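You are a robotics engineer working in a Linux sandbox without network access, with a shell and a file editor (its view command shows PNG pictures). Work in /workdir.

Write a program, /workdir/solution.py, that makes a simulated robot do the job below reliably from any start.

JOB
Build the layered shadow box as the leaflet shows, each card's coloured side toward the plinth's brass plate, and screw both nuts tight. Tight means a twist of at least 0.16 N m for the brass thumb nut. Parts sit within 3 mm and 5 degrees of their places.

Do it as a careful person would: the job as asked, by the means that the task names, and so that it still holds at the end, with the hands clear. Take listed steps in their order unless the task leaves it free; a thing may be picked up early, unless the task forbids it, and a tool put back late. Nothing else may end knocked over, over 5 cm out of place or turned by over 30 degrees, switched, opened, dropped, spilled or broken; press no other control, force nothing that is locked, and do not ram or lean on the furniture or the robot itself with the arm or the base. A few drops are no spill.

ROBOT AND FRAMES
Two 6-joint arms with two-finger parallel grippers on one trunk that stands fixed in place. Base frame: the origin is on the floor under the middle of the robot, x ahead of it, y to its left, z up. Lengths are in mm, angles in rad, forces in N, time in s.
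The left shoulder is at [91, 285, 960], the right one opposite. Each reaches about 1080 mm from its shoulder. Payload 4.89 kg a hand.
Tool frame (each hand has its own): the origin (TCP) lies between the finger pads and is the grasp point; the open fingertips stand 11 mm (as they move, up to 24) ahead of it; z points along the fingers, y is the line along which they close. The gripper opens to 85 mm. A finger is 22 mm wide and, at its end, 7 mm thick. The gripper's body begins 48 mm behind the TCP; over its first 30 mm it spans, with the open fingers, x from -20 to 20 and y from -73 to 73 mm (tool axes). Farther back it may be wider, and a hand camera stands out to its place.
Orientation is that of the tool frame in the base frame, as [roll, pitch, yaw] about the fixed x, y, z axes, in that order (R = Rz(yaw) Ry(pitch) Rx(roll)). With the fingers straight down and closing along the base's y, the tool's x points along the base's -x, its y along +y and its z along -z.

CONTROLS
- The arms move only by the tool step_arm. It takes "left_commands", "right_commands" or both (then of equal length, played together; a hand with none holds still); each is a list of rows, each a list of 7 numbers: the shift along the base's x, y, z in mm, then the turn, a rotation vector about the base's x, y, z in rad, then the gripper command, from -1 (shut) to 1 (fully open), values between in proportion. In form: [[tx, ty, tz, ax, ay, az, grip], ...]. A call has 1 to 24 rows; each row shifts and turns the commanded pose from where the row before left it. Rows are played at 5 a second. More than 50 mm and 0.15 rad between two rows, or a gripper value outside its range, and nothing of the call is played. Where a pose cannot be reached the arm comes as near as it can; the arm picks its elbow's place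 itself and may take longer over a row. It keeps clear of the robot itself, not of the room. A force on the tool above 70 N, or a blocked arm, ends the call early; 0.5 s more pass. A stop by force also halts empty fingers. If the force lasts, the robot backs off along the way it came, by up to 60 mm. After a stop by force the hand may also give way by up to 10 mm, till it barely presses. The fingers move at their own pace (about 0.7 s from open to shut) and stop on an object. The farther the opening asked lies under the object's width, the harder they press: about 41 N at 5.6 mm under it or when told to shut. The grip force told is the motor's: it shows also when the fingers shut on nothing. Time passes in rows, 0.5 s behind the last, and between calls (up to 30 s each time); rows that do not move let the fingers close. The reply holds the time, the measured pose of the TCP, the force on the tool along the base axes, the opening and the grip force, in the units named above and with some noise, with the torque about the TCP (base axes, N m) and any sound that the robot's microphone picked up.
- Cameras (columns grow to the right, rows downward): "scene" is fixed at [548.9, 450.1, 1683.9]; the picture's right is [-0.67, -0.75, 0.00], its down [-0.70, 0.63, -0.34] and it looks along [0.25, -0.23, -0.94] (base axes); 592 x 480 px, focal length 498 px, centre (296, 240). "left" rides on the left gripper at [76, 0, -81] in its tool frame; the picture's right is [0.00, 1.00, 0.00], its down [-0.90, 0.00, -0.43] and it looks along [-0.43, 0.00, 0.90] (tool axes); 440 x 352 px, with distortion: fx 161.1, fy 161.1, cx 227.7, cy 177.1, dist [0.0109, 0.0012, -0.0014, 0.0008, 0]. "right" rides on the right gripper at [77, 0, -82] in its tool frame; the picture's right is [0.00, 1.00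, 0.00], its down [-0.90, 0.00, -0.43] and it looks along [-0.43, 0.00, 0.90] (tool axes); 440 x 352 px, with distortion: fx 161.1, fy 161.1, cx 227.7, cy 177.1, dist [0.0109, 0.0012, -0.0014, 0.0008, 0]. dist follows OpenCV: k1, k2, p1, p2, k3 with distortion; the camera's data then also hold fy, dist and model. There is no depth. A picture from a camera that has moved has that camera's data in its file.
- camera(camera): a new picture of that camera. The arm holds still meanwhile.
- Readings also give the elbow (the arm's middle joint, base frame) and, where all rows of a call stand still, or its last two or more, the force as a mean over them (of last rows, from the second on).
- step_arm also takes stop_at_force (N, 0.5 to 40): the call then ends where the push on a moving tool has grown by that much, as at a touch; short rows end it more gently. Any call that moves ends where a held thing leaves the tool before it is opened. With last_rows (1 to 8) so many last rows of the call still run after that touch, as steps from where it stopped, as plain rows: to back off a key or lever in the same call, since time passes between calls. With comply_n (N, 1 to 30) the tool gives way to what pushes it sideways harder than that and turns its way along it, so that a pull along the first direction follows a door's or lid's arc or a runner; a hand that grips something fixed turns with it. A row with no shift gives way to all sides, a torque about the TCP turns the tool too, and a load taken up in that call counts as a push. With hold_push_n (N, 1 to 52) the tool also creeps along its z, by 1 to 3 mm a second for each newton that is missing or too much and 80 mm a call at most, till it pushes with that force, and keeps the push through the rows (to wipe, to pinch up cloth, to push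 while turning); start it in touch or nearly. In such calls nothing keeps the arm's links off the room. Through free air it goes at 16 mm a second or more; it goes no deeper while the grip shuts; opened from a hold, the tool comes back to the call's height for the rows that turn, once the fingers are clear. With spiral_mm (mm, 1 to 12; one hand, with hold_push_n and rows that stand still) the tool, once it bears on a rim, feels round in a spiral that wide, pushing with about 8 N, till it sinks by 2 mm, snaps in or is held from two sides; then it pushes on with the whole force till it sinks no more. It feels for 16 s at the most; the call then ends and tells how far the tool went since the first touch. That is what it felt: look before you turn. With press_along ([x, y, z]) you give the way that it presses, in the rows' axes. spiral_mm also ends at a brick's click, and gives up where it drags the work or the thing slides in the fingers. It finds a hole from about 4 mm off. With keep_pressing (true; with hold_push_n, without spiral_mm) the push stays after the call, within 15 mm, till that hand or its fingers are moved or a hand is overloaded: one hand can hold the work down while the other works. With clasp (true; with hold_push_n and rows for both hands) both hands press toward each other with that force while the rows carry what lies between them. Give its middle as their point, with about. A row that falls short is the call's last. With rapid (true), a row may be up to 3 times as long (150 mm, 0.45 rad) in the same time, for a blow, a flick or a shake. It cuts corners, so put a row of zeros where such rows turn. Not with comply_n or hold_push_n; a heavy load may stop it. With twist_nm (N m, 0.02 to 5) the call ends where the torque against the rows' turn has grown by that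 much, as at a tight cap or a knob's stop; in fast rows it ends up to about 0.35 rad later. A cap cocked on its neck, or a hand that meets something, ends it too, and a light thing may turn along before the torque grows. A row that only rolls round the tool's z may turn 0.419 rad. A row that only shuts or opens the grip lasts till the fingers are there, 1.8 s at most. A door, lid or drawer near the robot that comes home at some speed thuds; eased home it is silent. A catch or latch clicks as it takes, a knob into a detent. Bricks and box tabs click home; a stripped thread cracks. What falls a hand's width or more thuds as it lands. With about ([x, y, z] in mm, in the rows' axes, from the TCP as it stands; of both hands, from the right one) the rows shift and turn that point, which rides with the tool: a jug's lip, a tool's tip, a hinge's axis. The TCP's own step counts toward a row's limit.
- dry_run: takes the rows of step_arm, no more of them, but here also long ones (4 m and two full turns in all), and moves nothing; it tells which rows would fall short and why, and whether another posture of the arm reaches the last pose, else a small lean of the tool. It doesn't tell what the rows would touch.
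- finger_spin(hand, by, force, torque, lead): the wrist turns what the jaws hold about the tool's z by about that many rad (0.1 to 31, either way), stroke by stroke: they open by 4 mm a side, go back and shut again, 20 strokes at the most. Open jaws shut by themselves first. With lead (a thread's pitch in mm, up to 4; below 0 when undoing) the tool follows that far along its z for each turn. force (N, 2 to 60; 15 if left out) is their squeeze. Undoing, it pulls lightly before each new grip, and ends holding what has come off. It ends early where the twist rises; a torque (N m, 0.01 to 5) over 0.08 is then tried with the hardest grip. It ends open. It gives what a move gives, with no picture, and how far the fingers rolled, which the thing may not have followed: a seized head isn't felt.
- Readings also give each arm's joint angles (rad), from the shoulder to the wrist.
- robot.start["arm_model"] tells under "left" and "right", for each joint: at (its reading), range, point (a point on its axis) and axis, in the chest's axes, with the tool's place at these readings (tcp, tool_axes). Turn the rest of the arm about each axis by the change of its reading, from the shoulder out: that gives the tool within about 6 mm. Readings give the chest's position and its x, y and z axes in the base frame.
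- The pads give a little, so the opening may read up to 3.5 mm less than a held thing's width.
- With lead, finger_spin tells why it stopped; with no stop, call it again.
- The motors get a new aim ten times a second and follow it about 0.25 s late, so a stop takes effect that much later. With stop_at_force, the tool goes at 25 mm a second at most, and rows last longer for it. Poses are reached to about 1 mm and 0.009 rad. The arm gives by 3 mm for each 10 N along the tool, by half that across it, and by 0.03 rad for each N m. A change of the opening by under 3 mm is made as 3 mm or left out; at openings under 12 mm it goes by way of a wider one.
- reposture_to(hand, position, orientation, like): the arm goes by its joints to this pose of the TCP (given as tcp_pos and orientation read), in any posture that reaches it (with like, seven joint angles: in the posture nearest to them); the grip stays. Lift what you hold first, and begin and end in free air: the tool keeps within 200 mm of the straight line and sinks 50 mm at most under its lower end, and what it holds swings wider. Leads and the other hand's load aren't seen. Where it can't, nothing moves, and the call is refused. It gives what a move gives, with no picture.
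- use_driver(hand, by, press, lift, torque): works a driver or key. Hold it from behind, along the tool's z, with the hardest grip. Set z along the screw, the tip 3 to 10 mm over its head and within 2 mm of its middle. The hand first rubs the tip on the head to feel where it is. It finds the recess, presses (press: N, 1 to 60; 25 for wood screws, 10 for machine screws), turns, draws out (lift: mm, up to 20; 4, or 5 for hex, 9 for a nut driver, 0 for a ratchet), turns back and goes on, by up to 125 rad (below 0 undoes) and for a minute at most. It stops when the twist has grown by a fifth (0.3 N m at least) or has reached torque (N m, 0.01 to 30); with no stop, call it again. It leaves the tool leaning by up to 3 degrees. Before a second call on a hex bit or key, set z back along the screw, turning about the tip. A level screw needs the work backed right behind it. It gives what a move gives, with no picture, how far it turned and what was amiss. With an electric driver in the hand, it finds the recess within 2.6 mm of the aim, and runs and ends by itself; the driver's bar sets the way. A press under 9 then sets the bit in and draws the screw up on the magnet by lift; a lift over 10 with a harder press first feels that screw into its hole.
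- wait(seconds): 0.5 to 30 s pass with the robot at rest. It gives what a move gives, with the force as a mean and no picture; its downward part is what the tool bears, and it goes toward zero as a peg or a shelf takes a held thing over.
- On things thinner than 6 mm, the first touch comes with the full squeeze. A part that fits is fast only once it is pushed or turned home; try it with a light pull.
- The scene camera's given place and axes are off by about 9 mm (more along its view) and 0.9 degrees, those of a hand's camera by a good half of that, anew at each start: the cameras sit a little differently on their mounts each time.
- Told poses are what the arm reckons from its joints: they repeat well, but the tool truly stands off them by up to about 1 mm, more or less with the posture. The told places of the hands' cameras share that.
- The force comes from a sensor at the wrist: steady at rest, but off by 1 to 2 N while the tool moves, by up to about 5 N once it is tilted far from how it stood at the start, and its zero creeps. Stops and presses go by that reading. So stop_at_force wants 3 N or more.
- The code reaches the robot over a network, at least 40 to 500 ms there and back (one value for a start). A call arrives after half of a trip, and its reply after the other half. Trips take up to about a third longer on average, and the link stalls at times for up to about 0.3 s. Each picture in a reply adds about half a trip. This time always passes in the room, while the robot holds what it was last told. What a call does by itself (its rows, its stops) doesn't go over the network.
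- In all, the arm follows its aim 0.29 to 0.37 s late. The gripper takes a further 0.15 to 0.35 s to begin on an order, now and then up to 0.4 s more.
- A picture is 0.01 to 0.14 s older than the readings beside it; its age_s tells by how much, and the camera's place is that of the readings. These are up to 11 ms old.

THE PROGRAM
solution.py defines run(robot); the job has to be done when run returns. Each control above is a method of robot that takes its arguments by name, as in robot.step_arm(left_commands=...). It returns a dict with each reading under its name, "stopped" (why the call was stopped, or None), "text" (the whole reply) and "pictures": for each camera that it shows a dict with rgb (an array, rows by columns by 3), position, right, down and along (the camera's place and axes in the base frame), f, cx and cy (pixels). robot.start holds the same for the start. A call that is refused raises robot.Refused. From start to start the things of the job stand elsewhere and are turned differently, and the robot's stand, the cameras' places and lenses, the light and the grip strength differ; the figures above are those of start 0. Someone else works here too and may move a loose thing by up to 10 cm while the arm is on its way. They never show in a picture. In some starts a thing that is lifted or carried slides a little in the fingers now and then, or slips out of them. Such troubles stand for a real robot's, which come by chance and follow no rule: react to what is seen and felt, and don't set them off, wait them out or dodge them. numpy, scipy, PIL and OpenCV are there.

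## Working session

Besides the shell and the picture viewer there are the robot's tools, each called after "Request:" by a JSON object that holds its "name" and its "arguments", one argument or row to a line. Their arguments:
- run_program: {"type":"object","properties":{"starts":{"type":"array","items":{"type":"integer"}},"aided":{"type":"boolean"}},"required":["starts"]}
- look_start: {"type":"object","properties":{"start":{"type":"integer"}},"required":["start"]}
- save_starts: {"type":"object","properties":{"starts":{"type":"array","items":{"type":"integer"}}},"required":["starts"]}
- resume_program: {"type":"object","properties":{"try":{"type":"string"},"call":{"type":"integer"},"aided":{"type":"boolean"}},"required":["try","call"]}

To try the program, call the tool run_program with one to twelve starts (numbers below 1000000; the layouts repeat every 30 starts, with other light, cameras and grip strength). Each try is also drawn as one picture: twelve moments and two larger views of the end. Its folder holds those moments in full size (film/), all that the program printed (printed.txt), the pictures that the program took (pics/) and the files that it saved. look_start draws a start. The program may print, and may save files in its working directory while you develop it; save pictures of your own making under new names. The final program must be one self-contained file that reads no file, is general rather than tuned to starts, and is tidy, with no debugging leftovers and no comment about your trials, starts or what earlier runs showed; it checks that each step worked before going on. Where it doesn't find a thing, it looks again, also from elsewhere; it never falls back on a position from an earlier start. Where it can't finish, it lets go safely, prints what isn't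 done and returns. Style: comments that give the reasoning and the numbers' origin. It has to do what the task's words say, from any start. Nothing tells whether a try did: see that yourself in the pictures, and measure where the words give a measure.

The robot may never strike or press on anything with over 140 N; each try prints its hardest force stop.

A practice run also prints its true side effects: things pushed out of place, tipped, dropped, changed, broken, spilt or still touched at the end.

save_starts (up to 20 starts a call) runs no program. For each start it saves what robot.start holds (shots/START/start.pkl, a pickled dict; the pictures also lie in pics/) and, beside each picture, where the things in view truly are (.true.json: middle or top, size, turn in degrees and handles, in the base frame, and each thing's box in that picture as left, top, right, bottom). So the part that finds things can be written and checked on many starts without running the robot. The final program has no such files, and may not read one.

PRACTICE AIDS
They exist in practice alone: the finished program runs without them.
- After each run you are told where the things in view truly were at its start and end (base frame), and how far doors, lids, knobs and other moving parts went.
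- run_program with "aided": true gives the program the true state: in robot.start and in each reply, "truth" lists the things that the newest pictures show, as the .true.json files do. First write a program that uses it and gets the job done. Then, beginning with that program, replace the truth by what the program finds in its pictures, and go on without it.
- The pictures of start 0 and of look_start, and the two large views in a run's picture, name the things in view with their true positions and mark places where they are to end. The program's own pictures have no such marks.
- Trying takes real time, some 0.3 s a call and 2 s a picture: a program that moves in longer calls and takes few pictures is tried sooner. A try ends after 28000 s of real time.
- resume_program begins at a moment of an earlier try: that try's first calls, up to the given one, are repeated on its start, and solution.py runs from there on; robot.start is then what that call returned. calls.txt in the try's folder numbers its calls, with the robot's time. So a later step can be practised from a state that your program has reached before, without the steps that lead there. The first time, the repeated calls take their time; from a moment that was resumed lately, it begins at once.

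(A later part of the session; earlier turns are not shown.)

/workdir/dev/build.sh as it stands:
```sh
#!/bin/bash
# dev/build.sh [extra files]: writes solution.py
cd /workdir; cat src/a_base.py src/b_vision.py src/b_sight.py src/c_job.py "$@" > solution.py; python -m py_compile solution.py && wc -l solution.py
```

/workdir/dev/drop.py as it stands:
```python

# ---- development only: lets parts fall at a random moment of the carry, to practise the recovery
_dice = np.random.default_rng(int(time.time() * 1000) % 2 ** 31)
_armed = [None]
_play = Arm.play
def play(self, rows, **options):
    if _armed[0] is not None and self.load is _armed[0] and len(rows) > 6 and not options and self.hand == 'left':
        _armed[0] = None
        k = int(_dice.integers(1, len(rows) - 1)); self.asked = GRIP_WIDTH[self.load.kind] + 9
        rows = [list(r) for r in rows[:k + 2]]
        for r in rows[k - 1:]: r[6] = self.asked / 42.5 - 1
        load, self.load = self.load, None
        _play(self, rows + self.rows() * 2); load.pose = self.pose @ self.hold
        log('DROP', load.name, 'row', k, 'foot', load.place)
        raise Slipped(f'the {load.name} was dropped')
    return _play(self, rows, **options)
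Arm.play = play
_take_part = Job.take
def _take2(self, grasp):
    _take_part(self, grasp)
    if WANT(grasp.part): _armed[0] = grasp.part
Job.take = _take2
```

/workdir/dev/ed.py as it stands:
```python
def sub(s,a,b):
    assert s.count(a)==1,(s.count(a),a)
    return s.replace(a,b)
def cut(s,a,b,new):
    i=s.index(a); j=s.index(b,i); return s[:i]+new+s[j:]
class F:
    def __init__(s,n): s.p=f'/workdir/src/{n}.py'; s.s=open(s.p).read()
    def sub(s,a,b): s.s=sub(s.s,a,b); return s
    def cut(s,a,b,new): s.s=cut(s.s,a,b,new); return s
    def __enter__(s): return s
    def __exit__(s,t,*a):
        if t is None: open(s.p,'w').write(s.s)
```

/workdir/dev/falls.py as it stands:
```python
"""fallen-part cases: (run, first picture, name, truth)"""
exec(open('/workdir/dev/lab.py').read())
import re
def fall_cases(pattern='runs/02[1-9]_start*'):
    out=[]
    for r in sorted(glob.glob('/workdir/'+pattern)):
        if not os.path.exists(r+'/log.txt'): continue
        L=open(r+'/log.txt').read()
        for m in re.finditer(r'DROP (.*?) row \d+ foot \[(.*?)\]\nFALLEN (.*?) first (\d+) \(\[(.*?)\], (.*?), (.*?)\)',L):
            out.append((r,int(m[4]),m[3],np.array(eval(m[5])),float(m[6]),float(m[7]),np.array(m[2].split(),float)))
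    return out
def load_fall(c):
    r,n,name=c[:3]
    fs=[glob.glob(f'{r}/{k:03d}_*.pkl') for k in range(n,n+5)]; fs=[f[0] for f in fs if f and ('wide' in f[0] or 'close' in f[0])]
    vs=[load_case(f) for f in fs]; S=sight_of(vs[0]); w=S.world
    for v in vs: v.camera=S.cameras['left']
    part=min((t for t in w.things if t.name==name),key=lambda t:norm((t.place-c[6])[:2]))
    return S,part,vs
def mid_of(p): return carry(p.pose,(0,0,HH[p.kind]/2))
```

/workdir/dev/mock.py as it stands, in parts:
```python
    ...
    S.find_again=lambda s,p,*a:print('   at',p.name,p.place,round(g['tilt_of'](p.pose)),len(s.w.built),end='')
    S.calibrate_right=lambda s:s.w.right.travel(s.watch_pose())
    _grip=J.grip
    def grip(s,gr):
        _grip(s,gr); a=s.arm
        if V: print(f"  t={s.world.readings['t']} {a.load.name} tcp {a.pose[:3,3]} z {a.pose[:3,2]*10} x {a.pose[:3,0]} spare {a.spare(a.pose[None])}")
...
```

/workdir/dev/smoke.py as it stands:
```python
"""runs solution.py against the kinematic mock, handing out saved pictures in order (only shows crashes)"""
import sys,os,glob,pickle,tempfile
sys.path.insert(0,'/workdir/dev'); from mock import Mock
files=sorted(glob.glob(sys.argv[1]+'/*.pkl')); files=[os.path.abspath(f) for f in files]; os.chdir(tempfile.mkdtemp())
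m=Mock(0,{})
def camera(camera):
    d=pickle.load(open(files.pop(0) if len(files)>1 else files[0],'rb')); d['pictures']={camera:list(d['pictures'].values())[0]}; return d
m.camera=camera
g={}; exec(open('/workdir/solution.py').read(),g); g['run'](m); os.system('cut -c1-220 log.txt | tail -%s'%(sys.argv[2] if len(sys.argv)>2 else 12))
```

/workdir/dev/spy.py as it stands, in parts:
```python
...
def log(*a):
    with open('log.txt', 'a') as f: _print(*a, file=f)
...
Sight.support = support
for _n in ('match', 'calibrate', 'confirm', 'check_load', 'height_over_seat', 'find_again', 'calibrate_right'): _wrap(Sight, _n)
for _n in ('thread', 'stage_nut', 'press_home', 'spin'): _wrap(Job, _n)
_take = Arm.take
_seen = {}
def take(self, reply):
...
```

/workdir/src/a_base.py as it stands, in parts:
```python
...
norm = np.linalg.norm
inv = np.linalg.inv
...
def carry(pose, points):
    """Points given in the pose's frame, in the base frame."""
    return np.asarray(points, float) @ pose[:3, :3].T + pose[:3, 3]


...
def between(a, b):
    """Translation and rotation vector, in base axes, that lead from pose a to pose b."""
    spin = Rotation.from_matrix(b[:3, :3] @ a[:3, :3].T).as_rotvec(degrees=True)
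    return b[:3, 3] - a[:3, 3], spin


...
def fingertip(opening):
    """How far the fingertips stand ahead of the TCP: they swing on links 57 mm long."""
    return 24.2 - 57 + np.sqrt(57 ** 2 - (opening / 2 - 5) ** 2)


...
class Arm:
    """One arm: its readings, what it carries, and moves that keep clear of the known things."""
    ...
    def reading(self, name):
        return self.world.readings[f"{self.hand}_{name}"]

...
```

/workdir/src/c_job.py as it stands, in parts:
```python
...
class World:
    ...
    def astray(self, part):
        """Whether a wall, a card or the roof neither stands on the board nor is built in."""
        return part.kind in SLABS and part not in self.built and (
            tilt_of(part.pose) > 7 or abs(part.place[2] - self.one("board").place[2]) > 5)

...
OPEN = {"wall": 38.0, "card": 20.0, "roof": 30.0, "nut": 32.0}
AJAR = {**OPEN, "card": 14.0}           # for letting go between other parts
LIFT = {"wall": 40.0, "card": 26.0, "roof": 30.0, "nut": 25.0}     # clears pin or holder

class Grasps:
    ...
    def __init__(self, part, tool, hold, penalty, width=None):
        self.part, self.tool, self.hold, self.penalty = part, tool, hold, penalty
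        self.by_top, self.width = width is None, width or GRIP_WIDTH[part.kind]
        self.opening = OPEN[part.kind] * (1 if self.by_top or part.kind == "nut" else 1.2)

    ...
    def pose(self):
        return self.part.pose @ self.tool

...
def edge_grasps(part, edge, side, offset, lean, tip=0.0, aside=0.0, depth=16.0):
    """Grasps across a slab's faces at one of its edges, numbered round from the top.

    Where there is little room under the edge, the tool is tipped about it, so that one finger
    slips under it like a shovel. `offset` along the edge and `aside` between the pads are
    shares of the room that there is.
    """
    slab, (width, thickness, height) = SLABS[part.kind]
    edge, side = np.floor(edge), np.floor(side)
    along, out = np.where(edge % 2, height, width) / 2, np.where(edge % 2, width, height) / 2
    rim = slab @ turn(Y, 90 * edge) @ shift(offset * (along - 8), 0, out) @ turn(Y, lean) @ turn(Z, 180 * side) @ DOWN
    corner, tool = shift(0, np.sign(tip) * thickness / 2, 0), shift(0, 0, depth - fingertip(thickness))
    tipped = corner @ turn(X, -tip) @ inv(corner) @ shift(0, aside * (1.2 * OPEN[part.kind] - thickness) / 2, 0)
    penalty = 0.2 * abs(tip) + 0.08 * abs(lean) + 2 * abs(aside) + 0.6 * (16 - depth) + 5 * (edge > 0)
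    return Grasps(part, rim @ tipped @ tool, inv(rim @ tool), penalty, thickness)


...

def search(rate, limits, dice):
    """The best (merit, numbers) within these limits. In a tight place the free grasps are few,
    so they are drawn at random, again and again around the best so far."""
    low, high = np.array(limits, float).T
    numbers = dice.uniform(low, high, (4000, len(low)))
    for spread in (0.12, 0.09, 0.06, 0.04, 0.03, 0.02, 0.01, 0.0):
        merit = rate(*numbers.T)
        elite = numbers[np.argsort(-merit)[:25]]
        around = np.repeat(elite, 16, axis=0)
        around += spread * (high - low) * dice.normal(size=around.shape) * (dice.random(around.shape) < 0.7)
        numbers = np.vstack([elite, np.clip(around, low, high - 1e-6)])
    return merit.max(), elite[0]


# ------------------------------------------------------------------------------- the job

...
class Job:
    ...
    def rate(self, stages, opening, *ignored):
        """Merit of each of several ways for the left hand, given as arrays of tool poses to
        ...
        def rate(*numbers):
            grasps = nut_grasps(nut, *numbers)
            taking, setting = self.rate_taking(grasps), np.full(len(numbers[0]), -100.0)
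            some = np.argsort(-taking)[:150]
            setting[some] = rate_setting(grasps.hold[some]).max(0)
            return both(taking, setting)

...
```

```bash
cd /workdir; python - <<'EOF'
exec(open('/workdir/dev/ed.py').read())
with F('c_job') as f:
    f.sub('''AJAR = {**OPEN, "card": 14.0}           # for letting go between other parts
''','''AJAR = {**OPEN, "card": 14.0}                                   # to let go between other parts
WIDE = {"wall": 56.0, "card": 24.0, "roof": 36.0, "nut": 32.0}      # to come from aslant
''')
    f.sub('OPEN[part.kind] * (1 if self.by_top or part.kind == "nut" else 1.2)','(OPEN if self.by_top else WIDE)[part.kind]')
    f.sub('(1.2 * OPEN[part.kind] - thickness)','(WIDE[part.kind] - thickness)')
    f.cut('def search(rate, limits, dice):','# ------------------------------------------------------------------------------- the job','''def search(rate, limits, dice, repeats=2):
    """The best (merit, numbers) within these limits. In a tight place the free grasps are few,
    so they are drawn at random, again and again around the best so far."""
    low, high = np.array(limits, float).T
    numbers = dice.uniform(low, high, (4000, len(low)))
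    for spread in (0.12, 0.09, 0.06, 0.04, 0.03, 0.02, 0.01, 0.0):
        merit = rate(*numbers.T)
        elite = numbers[np.argsort(-merit)[:25]]
        around = np.repeat(elite, 16, axis=0)
        around += spread * (high - low) * dice.normal(size=around.shape) * (dice.random(around.shape) < 0.7)
        numbers = np.vstack([elite, np.clip(around, low, high - 1e-6)])
    best = merit.max(), elite[0]
    return max(best, search(rate, limits, dice, repeats - 1), key=first) if repeats and -6 < best[0] < 0 else best


''')
s=open('dev/spy.py').read()
s=s.replace("'find_again', 'calibrate_right')","'find_again', 'calibrate_right', 'measure_hold')")
s=s.replace("_take = Arm.take\n",'''_grip = Job.grip
def grip(self, arm, g):
    try: _grip(self, arm, g)
    finally:
        if not g.by_top and g.part.kind != 'nut' or self.world.astray(g.part):
            log(f"t={self.world.readings['t']:.0f} GRIP {arm.hand} {g.part.name} top={g.by_top} w={g.width} tip {norm(between(g.tool, inv(g.hold))[1]):.0f} at {carry(inv(g.hold), fingertip(0) * Z)} z {g.pose[:3, 2] * 10} left {between(arm.pose, g.pose)[0]} opening {arm.opening} F {np.array(arm.reading('ft_force'))}")
Job.grip = grip
_take = Arm.take
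''')
open('dev/spy.py','w').write(s)
EOF
cat > dev/want.py <<'EOF'

_dropped = collections.Counter()
_p = {'wall': 0.15, 'card': 0.4, 'roof': 0.3, 'nut': 0}
def WANT(part):
    _dropped[part] += 1
    return _dropped[part] == 1 and _dice.random() < _p[part.kind] * (1.8 if 'pane' in part.name else 1)
Job.fit_nut = lambda *a: None
EOF
python dev/mockfall.py; sed -n 1,12p dev/mockall.sh
```

```text
_start0 green card left:12.0 z[-0.  0. -1.][2 views] right:3 z[ 0.4  0.7 -0.6] left:top z[-0.5 -0.7 -0.5][2 views] OK sim 102 cpu 14
start10 pink card left:top z[ 0.   0.1 -1. ][2 views] OK sim 37 cpu 1
start12 yellow card left:3 z[ 0.1  0.5 -0.8][2 views] OK sim 39 cpu 2
start14 yellow card left:top z[-0.2  0.  -1. ][2 views] OK sim 38 cpu 1
start14 pink card left:3 z[ 0.2  0.6 -0.8][2 views] right:3 z[ 0.7  0.7 -0.2] left:top z[-0.7 -0.3 -0.7][2 views] OK sim 89 cpu 7
start19 wall left:20 z[ 0.2 -0.6 -0.8][2 views] right:20 z[ 0.7  0.1 -0.7] left:top z[-0.5 -0.7 -0.5][2 views] OK sim 99 cpu 3
_start2 yellow card left:top z[-0.1 -0.4 -0.9][2 views] OK sim 37 cpu 1
_start2 pink card FAIL the pink card lies where the fingers cannot get at it sim 1 cpu 5
start20 pink card left:3 z[-0.1 -0.4 -0.9][2 views] OK sim 39 cpu 6
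_start5 yellow card left:top z[ 0. -0. -1.] OK sim 23 cpu 0
_start5 pink card left:top z[-0.1  0.  -1. ] OK sim 23 cpu 0
_start8 yellow card left:3 z[ 0.9 -0.4 -0.2][2 views] right:3 z[ 0.8  0.2 -0.6] left:top z[-0.3 -0.7 -0.7][2 views] OK sim 93 cpu 6
#!/bin/bash
export OMP_NUM_THREADS=1 OPENBLAS_NUM_THREADS=1; cd /tmp
python /workdir/dev/mock.py $(seq 0 14) > /tmp/o0 2>&1 & python /workdir/dev/mock.py $(seq 15 29) > /tmp/o1 2>&1; wait; cat /tmp/o0 /tmp/o1
```

```bash
cd /workdir; sed -i 's/S.calibrate_right=lambda s:/S.calibrate_right=lambda s,v:/; s/def grip(s,gr):/def grip(s,a,gr):/; s/_grip(s,gr); a=s.arm/_grip(s,a,gr)/' dev/mock.py; time dev/mockall.sh | cut -c1-200
```

```text
== start 0 |   !! t=77.3 wall expected [855. 188. 769.] is |   !! t=77.3 wall expected [855. 322. 769.] is   at nut [670. 255. 749.] 0 10   at nut [670. 255. 749.] 0 11 | OK | sim 660.6 calls 162 cpu 
== start 1   at nut [650. 395. 749.] 0 0 |   !! t=106.2 wall expected [855. 188. 769.] is |   !! t=106.2 wall expected [855. 322. 769.] is |   !! t=106.2 nut expected [650. 395. 749.] is   at nut [680
== start 2 |   !! t=77.3 wall expected [855. 188. 769.] is |   !! t=77.3 wall expected [855. 322. 769.] is   at nut [670. 255. 749.] 0 10   at nut [670. 255. 749.] 0 11 | OK | sim 657.6 calls 162 cpu 
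== start 3 |   !! t=77.5 wall expected [855. 188. 769.] is |   !! t=77.5 wall expected [855. 322. 769.] is   at nut [670. 255. 749.] 0 10   at nut [670. 255. 749.] 0 11 | OK | sim 660.0 calls 162 cpu 
== start 4 |   !! t=77.1 wall expected [855. 188. 769.] is |   !! t=77.1 wall expected [855. 322. 769.] is   at nut [670. 255. 749.] 0 10   at nut [670. 255. 749.] 0 11 | OK | sim 655.3 calls 161 cpu 
== start 5 |   !! t=76.9 wall expected [855. 188. 769.] is |   !! t=76.9 wall expected [855. 322. 769.] is   at nut [670. 255. 749.] 0 10 | OK | sim 635.8 calls 152 cpu 22.7
== start 6 |   !! t=77.7 wall expected [855. 188. 769.] is |   !! t=77.7 wall expected [855. 322. 769.] is | Stopped, because a nut lies where the fingers cannot get at it. Not fitted: nut, nut. | sim
== start 7 |   !! t=76.7 wall expected [855. 188. 769.] is |   !! t=76.7 wall expected [855. 322. 769.] is   at nut [670. 255. 749.] 0 10   at nut [670. 255. 749.] 0 11 | OK | sim 656.4 calls 162 cpu 
== start 8 |   !! t=77.7 wall expected [855. 238. 769.] is |   !! t=77.7 wall expected [855. 372. 769.] is   at nut [670. 285. 749.] 0 10   at nut [670. 305. 749.] 0 11 | OK | sim 658.8 calls 162 cpu 
== start 9   at plinth [870. 305. 749.] 0 1 |   !! t=89.6 plinth expected [870. 305. 749.] is |   !! t=89.6 wall expected [870. 238. 769.] is |   !! t=89.6 wall expected [870. 372. 769.] is   at nut [
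== start 10 |   !! t=77.3 wall expected [855. 188. 769.] is |   !! t=77.3 wall expected [855. 322. 769.] is   at nut [670. 255. 749.] 0 10 | OK | sim 634.2 calls 152 cpu 20.9
== start 11 |   !! t=76.7 wall expected [855. 188. 769.] is |   !! t=76.7 wall expected [855. 322. 769.] is   at nut [670. 255. 749.] 0 10   at nut [670. 255. 749.] 0 11 | OK | sim 653.2 calls 162 cpu
== start 12 |   !! t=77.3 wall expected [855. 188. 769.] is |   !! t=77.3 wall expected [855. 322. 769.] is | OK | sim 617.9 calls 143 cpu 20.6
== start 13 |   !! t=78.1 wall expected [833.3 253.2 769. ] is |   !! t=78.1 wall expected [842.7 386.8 769. ] is   at nut [670. 305. 749.] 0 10   at nut [670. 305. 749.] 0 11 | OK | sim 723.3 calls 1
== start 14 |   !! t=77.5 wall expected [855. 188. 769.] is |   !! t=77.5 wall expected [855. 322. 769.] is   at nut [670. 255. 749.] 0 10   at nut [670. 255. 749.] 0 11 | OK | sim 657.0 calls 162 cpu
== start 15 |   !! t=77.1 wall expected [855. 188. 769.] is |   !! t=77.1 wall expected [855. 322. 769.] is   at nut [670. 255. 749.] 0 10   at nut [670. 255. 749.] 0 11 | OK | sim 661.0 calls 162 cpu
== start 16 |   !! t=77.7 wall expected [855. 238. 769.] is |   !! t=77.7 wall expected [855. 372. 769.] is   at nut [670. 305. 749.] 0 10 | OK | sim 638.6 calls 152 cpu 23.7
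== start 17 |   !! t=76.7 wall expected [853. 192. 769.] is |   !! t=76.7 wall expected [853. 326. 769.] is   at nut [688. 239. 749.] 0 10 | OK | sim 649.6 calls 154 cpu 27.1
== start 18   at plinth [860. 255. 749.] 0 1 |   !! t=102.2 plinth expected [860. 255. 749.] is |   !! t=102.2 wall expected [860. 322. 769.] is |   !! t=102.2 wall expected [860. 188. 769.] is   at n
== start 19 |   !! t=77.5 wall expected [855. 288. 769.] is |   !! t=77.5 wall expected [855. 422. 769.] is   at nut [670. 355. 749.] 0 11 | OK | sim 625.8 calls 150 cpu 20.6
== start 20 |   !! t=77.5 wall expected [855. 188. 769.] is |   !! t=77.5 wall expected [855. 322. 769.] is   at nut [670. 255. 749.] 0 10   at nut [670. 255. 749.] 0 11 | OK | sim 658.7 calls 161 cpu
== start 21 |   !! t=77.3 wall expected [855. 188. 769.] is |   !! t=77.3 wall expected [855. 322. 769.] is   at nut [670. 255. 749.] 0 10 | OK | sim 638.0 calls 152 cpu 23.9
== start 22 |   !! t=77.1 wall expected [855. 188. 769.] is |   !! t=77.1 wall expected [855. 322. 769.] is   at nut [670. 255. 749.] 0 10   at nut [670. 255. 749.] 0 11 | OK | sim 659.0 calls 162 cpu
== start 23 |   !! t=77.1 wall expected [855. 188. 769.] is |   !! t=77.1 wall expected [855. 322. 769.] is   at nut [670. 255. 749.] 0 10   at nut [670. 255. 749.] 0 11 | OK | sim 661.4 calls 162 cpu
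== start 24 |   !! t=77.5 wall expected [855. 188. 769.] is |   !! t=77.5 wall expected [855. 322. 769.] is   at nut [670. 255. 749.] 0 10   at nut [670. 255. 749.] 0 11 | OK | sim 657.1 calls 161 cpu
== start 25 |   !! t=77.1 wall expected [855. 188. 769.] is |   !! t=77.1 wall expected [855. 322. 769.] is   at nut [670. 255. 749.] 0 10   at nut [670. 255. 749.] 0 11 | OK | sim 659.7 calls 163 cpu
== start 26 |   !! t=76.9 wall expected [855. 188. 769.] is |   !! t=76.9 wall expected [855. 322. 769.] is   at nut [670. 255. 749.] 0 11 | OK | sim 636.8 calls 152 cpu 22.9
== start 27   at plinth [870. 305. 749.] 0 1 |   !! t=89.2 plinth expected [870. 305. 749.] is |   !! t=89.2 wall expected [870. 238. 769.] is |   !! t=89.2 wall expected [870. 372. 769.] is   at nut 
== start 28   at nut [650. 395. 749.] 0 0 |   !! t=97.2 wall expected [855. 188. 769.] is |   !! t=97.2 wall expected [855. 322. 769.] is |   !! t=97.2 nut expected [650. 395. 749.] is   at nut [670. 
== start 29 |   !! t=76.9 wall expected [855. 188. 769.] is |   !! t=76.9 wall expected [855. 322. 769.] is   at nut [670. 255. 749.] 0 10 | OK | sim 635.6 calls 152 cpu 22.5
real	6m36.396s
user	11m39.528s
sys	1m9.998s
```

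```bash
cd /workdir; sed -i 's/cat \/tmp\/o0 \/tmp\/o1/cat \/tmp\/o0 \/tmp\/o1 | grep -v "| OK | sim" | sed "s\/|   !![^|]*\/\/g"; cat \/tmp\/o0 \/tmp\/o1 | grep -c "| OK | sim"/' dev/mockall.sh; cat /tmp/o0 /tmp/o1 | grep -c "| OK | sim"; cat /tmp/o0 /tmp/o1 | grep -c "Trying"; dev/build.sh dev/spy.py dev/drop.py dev/want.py; python dev/smoke.py runs/018_start184 4
```

```text
29
0
2499 solution.py
t=83 #23 match False wall [658.4  72.6 799.5] yaw -0.0 tilt 0.0 | err [-196.6 -115.4  -19.5] yaw 90.0 tilt 0 sup 0.22  (9s)
t=86 #24 match False wall [658.4  72.6 799.5] yaw -0.0 tilt 0.0 | err [-196.6 -115.4  -19.5] yaw 90.0 tilt 0 sup 0.23  (10s)
t=86 #24 find_again raised wall [658.4  72.6 799.5] yaw -0.0 tilt 0.0 | err [-196.6 -115.4  -19.5] yaw 90.0 tilt 0 sup 0.23  (126s)
PRINT Stopped, because the wall is nowhere to be seen. Not fitted: wall, wall, yellow card, pink card, purple card, blue card, green card, black card, clear pane, roof, nut, nut.
Trying again, because the fingers closed to 0.0 mm on the wall.
Stopped, because the wall is nowhere to be seen. Not fitted: wall, wall, yellow card, pink card, purple card, blue card, green card, black card, clear pane, roof, nut, nut.
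```

Request:
{"name": "run_program", "arguments": {
  "starts": [210,219,223,229,232,235],
  "aided": true
}}

```text
start 210: the program ran to its end; ended at 308 s after 110 calls; force stops 0; side effects: none; picture: runs/022_start210/film.png
truly, at the start (base frame, mm): weighted plinth middle [855.0, 255.0, 820.0], turned -90.0 degrees; grooved side wall middle [719.0, 73.0, 799.0], turned 180.0 degrees; grooved side wall middle [659.0, 73.0, 799.0], turned 0.0 degrees; yellow sky card middle [790.0, 437.0, 799.0], turned -90.0 degrees; pink mountain card middle [795.0, 73.0, 799.0], turned -90.0 degrees; purple hill card middle [930.0, 437.0, 799.0], turned -90.0 degrees; blue sail card middle [930.0, 73.0, 799.0], turned -90.0 degrees; green tree card middle [860.0, 437.0, 799.0], turned -90.0 degrees; black grass card middle [720.0, 437.0, 799.0], turned -90.0 degrees; clear pane middle [862.0, 73.0, 799.0], turned -90.0 degrees; crested roof middle [694.0, 255.0, 768.0], turned -90.0 degrees; brass thumb nut middle [635.0, 558.0, 747.0], turned 175.0 degrees; brass thumb nut middle [822.0, 420.0, 756.0], turned 10.0 degrees; cream project board middle [790.0, 255.0, 754.0], turned -90.0 degrees
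truly, at the end (base frame, mm): weighted plinth middle [855.0, 255.0, 820.0], turned -90.0 degrees; grooved side wall middle [855.0, 187.0, 820.0], turned 90.0 degrees; grooved side wall middle [855.0, 322.0, 819.0], turned -90.0 degrees; yellow sky card middle [898.0, 254.0, 819.0], turned -90.0 degrees; pink mountain card middle [847.0, 252.0, 885.0], turned -130.0 degrees; purple hill card middle [930.0, 437.0, 799.0], turned -90.0 degrees; blue sail card middle [930.0, 73.0, 799.0], turned -90.0 degrees; green tree card middle [860.0, 437.0, 799.0], turned -90.0 degrees; black grass card middle [720.0, 437.0, 799.0], turned -90.0 degrees; clear pane middle [862.0, 73.0, 799.0], turned -90.0 degrees; crested roof middle [694.0, 255.0, 768.0], turned -90.0 degrees; brass thumb nut middle [635.0, 558.0, 747.0], turned 175.0 degrees; brass thumb nut middle [822.0, 420.0, 756.0], turned 10.0 degrees
Looking for it, because the pink card was dropped.
Stopped, because the pink card lies where the fingers cannot get at it. Not fitted: pink card, purple card, blue card, green card, black card, clear pane, roof, nut, nut.

start 219: the program ran to its end; ended at 585 s after 282 calls; force stops 0; side effects: none; picture: runs/022_start219/film.png
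truly, at the start (base frame, mm): weighted plinth middle [905.0, 305.0, 820.0], turned -90.0 degrees; grooved side wall middle [769.0, 123.0, 799.0], turned 180.0 degrees; grooved side wall middle [709.0, 123.0, 799.0], turned 0.0 degrees; yellow sky card middle [840.0, 487.0, 799.0], turned -90.0 degrees; pink mountain card middle [845.0, 123.0, 799.0], turned -90.0 degrees; purple hill card middle [980.0, 487.0, 799.0], turned -90.0 degrees; blue sail card middle [980.0, 123.0, 799.0], turned -90.0 degrees; green tree card middle [910.0, 487.0, 799.0], turned -90.0 degrees; black grass card middle [770.0, 487.0, 799.0], turned -90.0 degrees; clear pane middle [912.0, 123.0, 799.0], turned -90.0 degrees; crested roof middle [744.0, 305.0, 768.0], turned -90.0 degrees; brass thumb nut middle [948.0, 514.0, 756.0], turned 10.0 degrees; brass thumb nut middle [727.0, 516.0, 756.0], turned 81.0 degrees
truly, at the end (base frame, mm): weighted plinth middle [879.0, 305.0, 820.0], turned -88.0 degrees; grooved side wall middle [882.0, 239.0, 819.0], turned 92.0 degrees; grooved side wall middle [877.0, 372.0, 819.0], turned -88.0 degrees; yellow sky card middle [921.0, 306.0, 819.0], turned -88.0 degrees; pink mountain card middle [907.0, 307.0, 819.0], turned -88.0 degrees; purple hill card middle [893.0, 306.0, 819.0], turned -88.0 degrees; blue sail card middle [879.0, 305.0, 819.0], turned -88.0 degrees; green tree card middle [865.0, 304.0, 819.0], turned -88.0 degrees; black grass card middle [851.0, 305.0, 819.0], turned -88.0 degrees; clear pane middle [837.0, 303.0, 819.0], turned -88.0 degrees; crested roof middle [880.0, 305.0, 889.0], turned -88.0 degrees; brass thumb nut middle [948.0, 514.0, 756.0], turned 10.0 degrees; brass thumb nut middle [727.0, 516.0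, 756.0], turned 81.0 degrees
Looking for it, because the green card was dropped.
The shadow box is built and both nuts are tight.

start 223: the program ran to its end; ended at 1487 s after 661 calls; force stops 0; side effects: none; picture: runs/022_start223/film.png
truly, at the start (base frame, mm): weighted plinth middle [838.0, 320.0, 820.0], turned 86.0 degrees; grooved side wall middle [719.0, 123.0, 799.0], turned 180.0 degrees; grooved side wall middle [659.0, 123.0, 799.0], turned 0.0 degrees; yellow sky card middle [790.0, 487.0, 799.0], turned -90.0 degrees; pink mountain card middle [795.0, 123.0, 799.0], turned -90.0 degrees; purple hill card middle [930.0, 487.0, 799.0], turned -90.0 degrees; blue sail card middle [930.0, 123.0, 799.0], turned -90.0 degrees; green tree card middle [860.0, 487.0, 799.0], turned -90.0 degrees; black grass card middle [720.0, 487.0, 799.0], turned -90.0 degrees; clear pane middle [862.0, 123.0, 799.0], turned -90.0 degrees; crested roof middle [694.0, 305.0, 768.0], turned -90.0 degrees; brass thumb nut middle [624.0, 534.0, 756.0], turned -155.0 degrees; brass thumb nut middle [687.0, 549.0, 756.0], turned 141.0 degrees; cream project board middle [790.0, 305.0, 754.0], turned -90.0 degrees
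truly, at the end (base frame, mm): weighted plinth middle [837.0, 323.0, 820.0], turned 84.0 degrees; grooved side wall middle [829.0, 256.0, 819.0], turned 84.0 degrees; grooved side wall middle [844.0, 390.0, 819.0], turned -96.0 degrees; yellow sky card middle [795.0, 327.0, 819.0], turned 84.0 degrees; pink mountain card middle [809.0, 325.0, 819.0], turned 84.0 degrees; purple hill card middle [822.0, 324.0, 819.0], turned 84.0 degrees; blue sail card middle [837.0, 323.0, 819.0], turned 84.0 degrees; green tree card middle [851.0, 321.0, 819.0], turned 84.0 degrees; black grass card middle [865.0, 320.0, 819.0], turned 84.0 degrees; clear pane middle [878.0, 319.0, 819.0], turned 84.0 degrees; crested roof middle [689.0, 124.0, 769.0], turned 48.0 degrees; brass thumb nut middle [624.0, 534.0, 756.0], turned -155.0 degrees; brass thumb nut middle [687.0, 549.0, 756.0], turned 141.0 degrees
Looking for it, because the wall was dropped.
Looking for it, because the wall slipped out of the fingers.
Looking for it, because the yellow card was dropped.
Looking for it, because the blue card was dropped.
Looking for it, because the clear pane was dropped.
Trying again, because the roof does not sit in its place.
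Trying again, because the fingers closed to 0.0 mm on the roof.
Trying again, because the fingers closed to 0.0 mm on the roof.
Trying again, because the fingers closed to 0.0 mm on the roof.
Trying again, because the fingers closed to 0.0 mm on the roof.
Trying again, because the fingers closed to 0.0 mm on the roof.
Trying again, because the fingers closed to 0.0 mm on the roof.
Trying again, because the fingers closed to 0.0 mm on the roof.
Trying again, because the fingers closed to 0.0 mm on the roof.
Trying again, because the fingers closed to 0.0 mm on the roof.
Stopped, because ten attempts with the roof have failed. Not fitted: roof, nut, nut.

start 229: the program ran to its end; ended at 275 s after 64 calls; force stops 0; side effects: scene wall1 on the floor; picture: runs/022_start229/film.png
truly, at the start (base frame, mm): weighted plinth middle [855.0, 355.0, 820.0], turned -90.0 degrees; grooved side wall middle [719.0, 173.0, 799.0], turned 180.0 degrees; grooved side wall middle [659.0, 173.0, 799.0], turned 0.0 degrees; yellow sky card middle [790.0, 537.0, 799.0], turned -90.0 degrees; pink mountain card middle [795.0, 173.0, 799.0], turned -90.0 degrees; purple hill card middle [930.0, 537.0, 799.0], turned -90.0 degrees; blue sail card middle [930.0, 173.0, 799.0], turned -90.0 degrees; green tree card middle [860.0, 537.0, 799.0], turned -90.0 degrees; black grass card middle [720.0, 537.0, 799.0], turned -90.0 degrees; clear pane middle [862.0, 173.0, 799.0], turned -90.0 degrees; crested roof middle [694.0, 355.0, 768.0], turned -90.0 degrees; brass thumb nut middle [682.0, 505.0, 756.0], turned 76.0 degrees; brass thumb nut middle [602.0, 549.0, 751.0], turned -105.0 degrees; cream project board middle [790.0, 355.0, 754.0], turned -90.0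 degrees
truly, at the end (base frame, mm): weighted plinth middle [855.0, 355.0, 820.0], turned -90.0 degrees; grooved side wall middle [719.0, 173.0, 799.0], turned 180.0 degrees; grooved side wall middle [630.0, 370.0, 10.0], turned -161.0 degrees; yellow sky card middle [790.0, 537.0, 799.0], turned -90.0 degrees; pink mountain card middle [795.0, 173.0, 799.0], turned -90.0 degrees; purple hill card middle [930.0, 537.0, 799.0], turned -90.0 degrees; blue sail card middle [930.0, 173.0, 799.0], turned -90.0 degrees; green tree card middle [860.0, 537.0, 799.0], turned -90.0 degrees; black grass card middle [720.0, 537.0, 799.0], turned -90.0 degrees; clear pane middle [862.0, 173.0, 799.0], turned -90.0 degrees; crested roof middle [694.0, 355.0, 768.0], turned -90.0 degrees; brass thumb nut middle [682.0, 505.0, 756.0], turned 76.0 degrees; red hole punch knob middle [820.0, -440.0, 848.0], slid to -0.0 (shut 0.0, open 12.0); cream project board middle [790.0, 355.0, 754.0], turned -90.0 degrees
truly, parts that move: red hole punch knob slides from 0 (shut) to 12 (open) mm: -0 at the start, -0 to -0 on the way, -0 at the end
Looking for it, because the wall was dropped.
Stopped, because the wall is nowhere to be seen. Not fitted: wall, wall, yellow card, pink card, purple card, blue card, green card, black card, clear pane, roof, nut, nut.

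start 232: the program ran to its end; ended at 215 s after 83 calls; force stops 0; side effects: none; picture: runs/022_start232/film.png
truly, at the start (base frame, mm): weighted plinth middle [855.0, 255.0, 820.0], turned -90.0 degrees; grooved side wall middle [719.0, 73.0, 799.0], turned 180.0 degrees; grooved side wall middle [659.0, 73.0, 799.0], turned 0.0 degrees; yellow sky card middle [790.0, 437.0, 799.0], turned -90.0 degrees; pink mountain card middle [795.0, 73.0, 799.0], turned -90.0 degrees; purple hill card middle [930.0, 437.0, 799.0], turned -90.0 degrees; blue sail card middle [930.0, 73.0, 799.0], turned -90.0 degrees; green tree card middle [860.0, 437.0, 799.0], turned -90.0 degrees; black grass card middle [720.0, 437.0, 799.0], turned -90.0 degrees; clear pane middle [862.0, 73.0, 799.0], turned -90.0 degrees; crested roof middle [694.0, 255.0, 768.0], turned -90.0 degrees; brass thumb nut middle [852.0, 547.0, 747.0], turned -107.0 degrees; brass thumb nut middle [900.0, 431.0, 756.0], turned -162.0 degrees
truly, at the end (base frame, mm): weighted plinth middle [855.0, 255.0, 820.0], turned -90.0 degrees; grooved side wall middle [855.0, 188.0, 819.0], turned 90.0 degrees; grooved side wall middle [855.0, 322.0, 819.0], turned -90.0 degrees; yellow sky card middle [842.0, 486.0, 805.0], turned -1.0 degrees; pink mountain card middle [795.0, 73.0, 799.0], turned -90.0 degrees; purple hill card middle [930.0, 437.0, 799.0], turned -90.0 degrees; blue sail card middle [930.0, 73.0, 799.0], turned -90.0 degrees; green tree card middle [864.0, 437.0, 799.0], turned -90.0 degrees; black grass card middle [720.0, 437.0, 799.0], turned -90.0 degrees; clear pane middle [862.0, 73.0, 799.0], turned -90.0 degrees; crested roof middle [694.0, 255.0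, 768.0], turned -90.0 degrees; brass thumb nut middle [900.0, 431.0, 756.0], turned -162.0 degrees
Looking for it, because the yellow card was dropped.
Stopped, because the yellow card lies where the fingers cannot get at it. Not fitted: yellow card, pink card, purple card, blue card, green card, black card, clear pane, roof, nut, nut.

start 235: the program ran to its end; ended at 240 s after 64 calls; force stops 0; side effects: scene wall1 on the floor; picture: runs/022_start235/film.png
truly, at the start (base frame, mm): weighted plinth middle [855.0, 255.0, 820.0], turned -90.0 degrees; grooved side wall middle [719.0, 73.0, 799.0], turned 180.0 degrees; grooved side wall middle [659.0, 73.0, 799.0], turned 0.0 degrees; yellow sky card middle [790.0, 437.0, 799.0], turned -90.0 degrees; pink mountain card middle [795.0, 73.0, 799.0], turned -90.0 degrees; purple hill card middle [930.0, 437.0, 799.0], turned -90.0 degrees; blue sail card middle [930.0, 73.0, 799.0], turned -90.0 degrees; green tree card middle [860.0, 437.0, 799.0], turned -90.0 degrees; black grass card middle [720.0, 437.0, 799.0], turned -90.0 degrees; clear pane middle [862.0, 73.0, 799.0], turned -90.0 degrees; crested roof middle [694.0, 255.0, 768.0], turned -90.0 degrees; brass thumb nut middle [620.0, 451.0, 756.0], turned 28.0 degrees; brass thumb nut middle [893.0, 404.0, 756.0], turned -140.0 degrees; cream project board middle [790.0, 255.0, 754.0], turned -90.0 degrees
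truly, at the end (base frame, mm): weighted plinth middle [855.0, 255.0, 820.0], turned -90.0 degrees; grooved side wall middle [719.0, 73.0, 799.0], turned 180.0 degrees; grooved side wall middle [560.0, -11.0, 10.0], turned 28.0 degrees; yellow sky card middle [790.0, 437.0, 799.0], turned -90.0 degrees; pink mountain card middle [795.0, 73.0, 799.0], turned -90.0 degrees; purple hill card middle [930.0, 437.0, 799.0], turned -90.0 degrees; blue sail card middle [930.0, 73.0, 799.0], turned -90.0 degrees; green tree card middle [860.0, 437.0, 799.0], turned -90.0 degrees; black grass card middle [720.0, 437.0, 799.0], turned -90.0 degrees; clear pane middle [862.0, 73.0, 799.0], turned -90.0 degrees; crested roof middle [694.0, 256.0, 768.0], turned -90.0 degrees; brass thumb nut middle [620.0, 451.0, 756.0], turned 28.0 degrees; brass thumb nut middle [893.0, 404.0, 756.0], turned -140.0 degrees
Looking for it, because the wall was dropped.
Stopped, because the wall is nowhere to be seen. Not fitted: wall, wall, yellow card, pink card, purple card, blue card, green card, black card, clear pane, roof, nut, nut.
```

```bash
cd /workdir; cat dev/lg.sh; for s in 210 219 232; do echo == $s; grep -n "DROP" runs/022_start$s/log.txt | head -3; awk '/DROP/{f=1} f{print; if(++n>16) exit}' runs/022_start$s/log.txt | cut -c1-190; done
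```

```text
#!/bin/bash
# dev/lg.sh RUN 'sed range' [width]
grep -v "has_rival False" runs/$1/log.txt | sed -E 's/ +/ /g; s/stopped: stopped in row/stop/; s/\(left hand\): the force on the tool changed by as much as was asked; the c/force/; s/ \([0-9]+s\)$//; s/height_over_seat/seat/' | cut -c1-${3:-150} | sed -n "$2"
== 210
27:DROP pink card row 9 foot [863.4 258.8 911. ]
DROP pink card row 9 foot [863.4 258.8 911. ]
PRINT Looking for it, because the pink card was dropped.
t=265 #22 match False pink card [863.5 258.8 799. ] yaw -90.2 tilt 0.0 | err [ 68.5 185.8  -0. ] yaw -90.0 tilt 0 sup 0.52  (0s)
t=267 #23 match False pink card [863.5 258.8 799. ] yaw -90.2 tilt 0.0 | err [  9.5   8.8 -93. ] yaw -95.0 tilt 40 sup 0.52  (0s)
t=271 #24 match True pink card [1000.4  378.9  807.1] yaw 85.5 tilt 26.9 | err [146.4 128.9 -84.9] yaw -95.0 tilt 40 sup 0.41  (3s)
t=295 #26 match True pink card [1007.1  394.6  791.5] yaw -89.8 tilt 153.6 | err [155.1 145.6 -99.5] yaw -104.0 tilt 41 sup 0.43  (3s)
t=295 #26 find_again  pink card [1007.1  394.6  791.5] yaw -89.8 tilt 153.6 | err [155.1 145.6 -99.5] yaw -104.0 tilt 41 sup 0.43  (38s)
PRINT Stopped, because the pink card lies where the fingers cannot get at it. Not fitted: pink card, purple card, blue card, green card, black card, clear pane, roof, nut, nut.
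== 219
39:DROP green card row 11 foot [865.1 304.7 886.4]
DROP green card row 11 foot [865.1 304.7 886.4]
PRINT Looking for it, because the green card was dropped.
t=357 #43 height_over_seat inf green card [865.  305.4 819. ] yaw -87.9 tilt 0.0 | err [  0.   -7.6 -67. ] yaw -88.0 tilt 44 sup 0.27  (2s)
t=368 #45 match False green card [865.  305.4 819. ] yaw -87.9 tilt 0.0 | err [  0.   -7.6 -67. ] yaw -88.0 tilt 44 sup 0.27  (3s)
t=368 #45 match True green card [864.5 313.5 887.2] yaw -88.1 tilt 43.6 | err [-0.5  0.5  1.2] yaw -88.0 tilt 44 sup 0.62  (3s)
t=380 #47 match True green card [864.8 313.7 886.5] yaw -88.2 tilt 43.3 | err [-0.2  0.7  0.5] yaw -88.0 tilt 44 sup 0.60  (3s)
t=380 #47 find_again  green card [864.8 313.7 886.5] yaw -88.2 tilt 43.3 | err [-0.2  0.7  0.5] yaw -88.0 tilt 44 sup 0.60  (22s)
t=393 GRIP left green card top=True w=3.0 tip 0 at [ 7.4  0.  81.1] z [ 0.   2.3 -9.7] left [-0.4  0.1 -0.3] opening 2.9 F [-0.9 -0.4  0.6]
t=410 #49 calibrate_right  green card [723.5 278.4 992. ] yaw -40.2 tilt 30.0 | err [-0.5  0.4  0. ] yaw -40.0 tilt 30 sup 0.58  (4s)
t=410 #49 match True green card [722.7 277.9 992.9] yaw -40.6 tilt 30.4 | err [-1.3 -0.1  0.9] yaw -40.0 tilt 30 sup 0.59  (3s)
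t=410 #49 measure_hold  green card [722.7 277.9 992.9] yaw -40.6 tilt 30.4 | err [-1.3 -0.1  0.9] yaw -40.0 tilt 30 sup 0.59  (14s)
t=428 #51 check_load True green card [864.6 304.7 936. ] yaw -87.9 tilt 0.3 | err [-0.4 -0.3 -0. ] yaw -88.0 tilt 0 sup 0.60  (9s)
t=438 #53 height_over_seat 0.2 green card [865.  304.9 819. ] yaw -87.9 tilt 0.0 | err [ 0.   0.9 -0. ] yaw -88.0 tilt 0 sup 0.47  (2s)
t=442 #54 confirm True black card [769.9 487.  799. ] yaw -89.9 tilt 0.2 | err [-0.1  0.  -0. ] yaw -90.0 tilt 0 sup 0.54  (1s)
t=456 #56 check_load True black card [850.5 304.  936.6] yaw -88.1 tilt 0.1 | err [0.5 0.  0.6] yaw -88.0 tilt 0 sup 0.54  (2s)
t=470 #58 height_over_seat 2.2 black card [851.  304.5 819. ] yaw -87.9 tilt 0.0 | err [ 0.  -0.5 -0. ] yaw -88.0 tilt 0 sup 0.32  (1s)
   t=477.8 stopped: stopped in row 23 (left hand): the force on the tool changed by as much as was asked; the  tcp [851.4 304.2 893.3]
== 232
23:DROP yellow card row 6 foot [828.6 322.7 898.5]
DROP yellow card row 6 foot [828.6 322.7 898.5]
PRINT Looking for it, because the yellow card was dropped.
t=190 #17 match False yellow card [828.7 323.  799. ] yaw -90.1 tilt 0.4 | err [  38.7 -114.    -0. ] yaw -90.0 tilt 0 sup 0.66  (0s)
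t=191 #18 match False yellow card [828.7 323.  799. ] yaw -90.1 tilt 0.4 | err [ -13.3 -163.    -6. ] yaw -1.0 tilt 90 sup 0.66  (0s)
t=194 #19 match True yellow card [1004.3  316.2  789.6] yaw 90.0 tilt 24.9 | err [ 162.3 -169.8  -15.4] yaw -1.0 tilt 90 sup 0.53  (3s)
t=205 #21 match True yellow card [1007.9  316.3  788.5] yaw 89.8 tilt 30.1 | err [ 165.9 -169.7  -16.5] yaw -1.0 tilt 90 sup 0.53  (2s)
t=205 #21 find_again  yellow card [1007.9  316.3  788.5] yaw 89.8 tilt 30.1 | err [ 165.9 -169.7  -16.5] yaw -1.0 tilt 90 sup 0.53  (23s)
PRINT Stopped, because the yellow card lies where the fingers cannot get at it. Not fitted: yellow card, pink card, purple card, blue card, green card, black card, clear pane, roof, nut, nut
```

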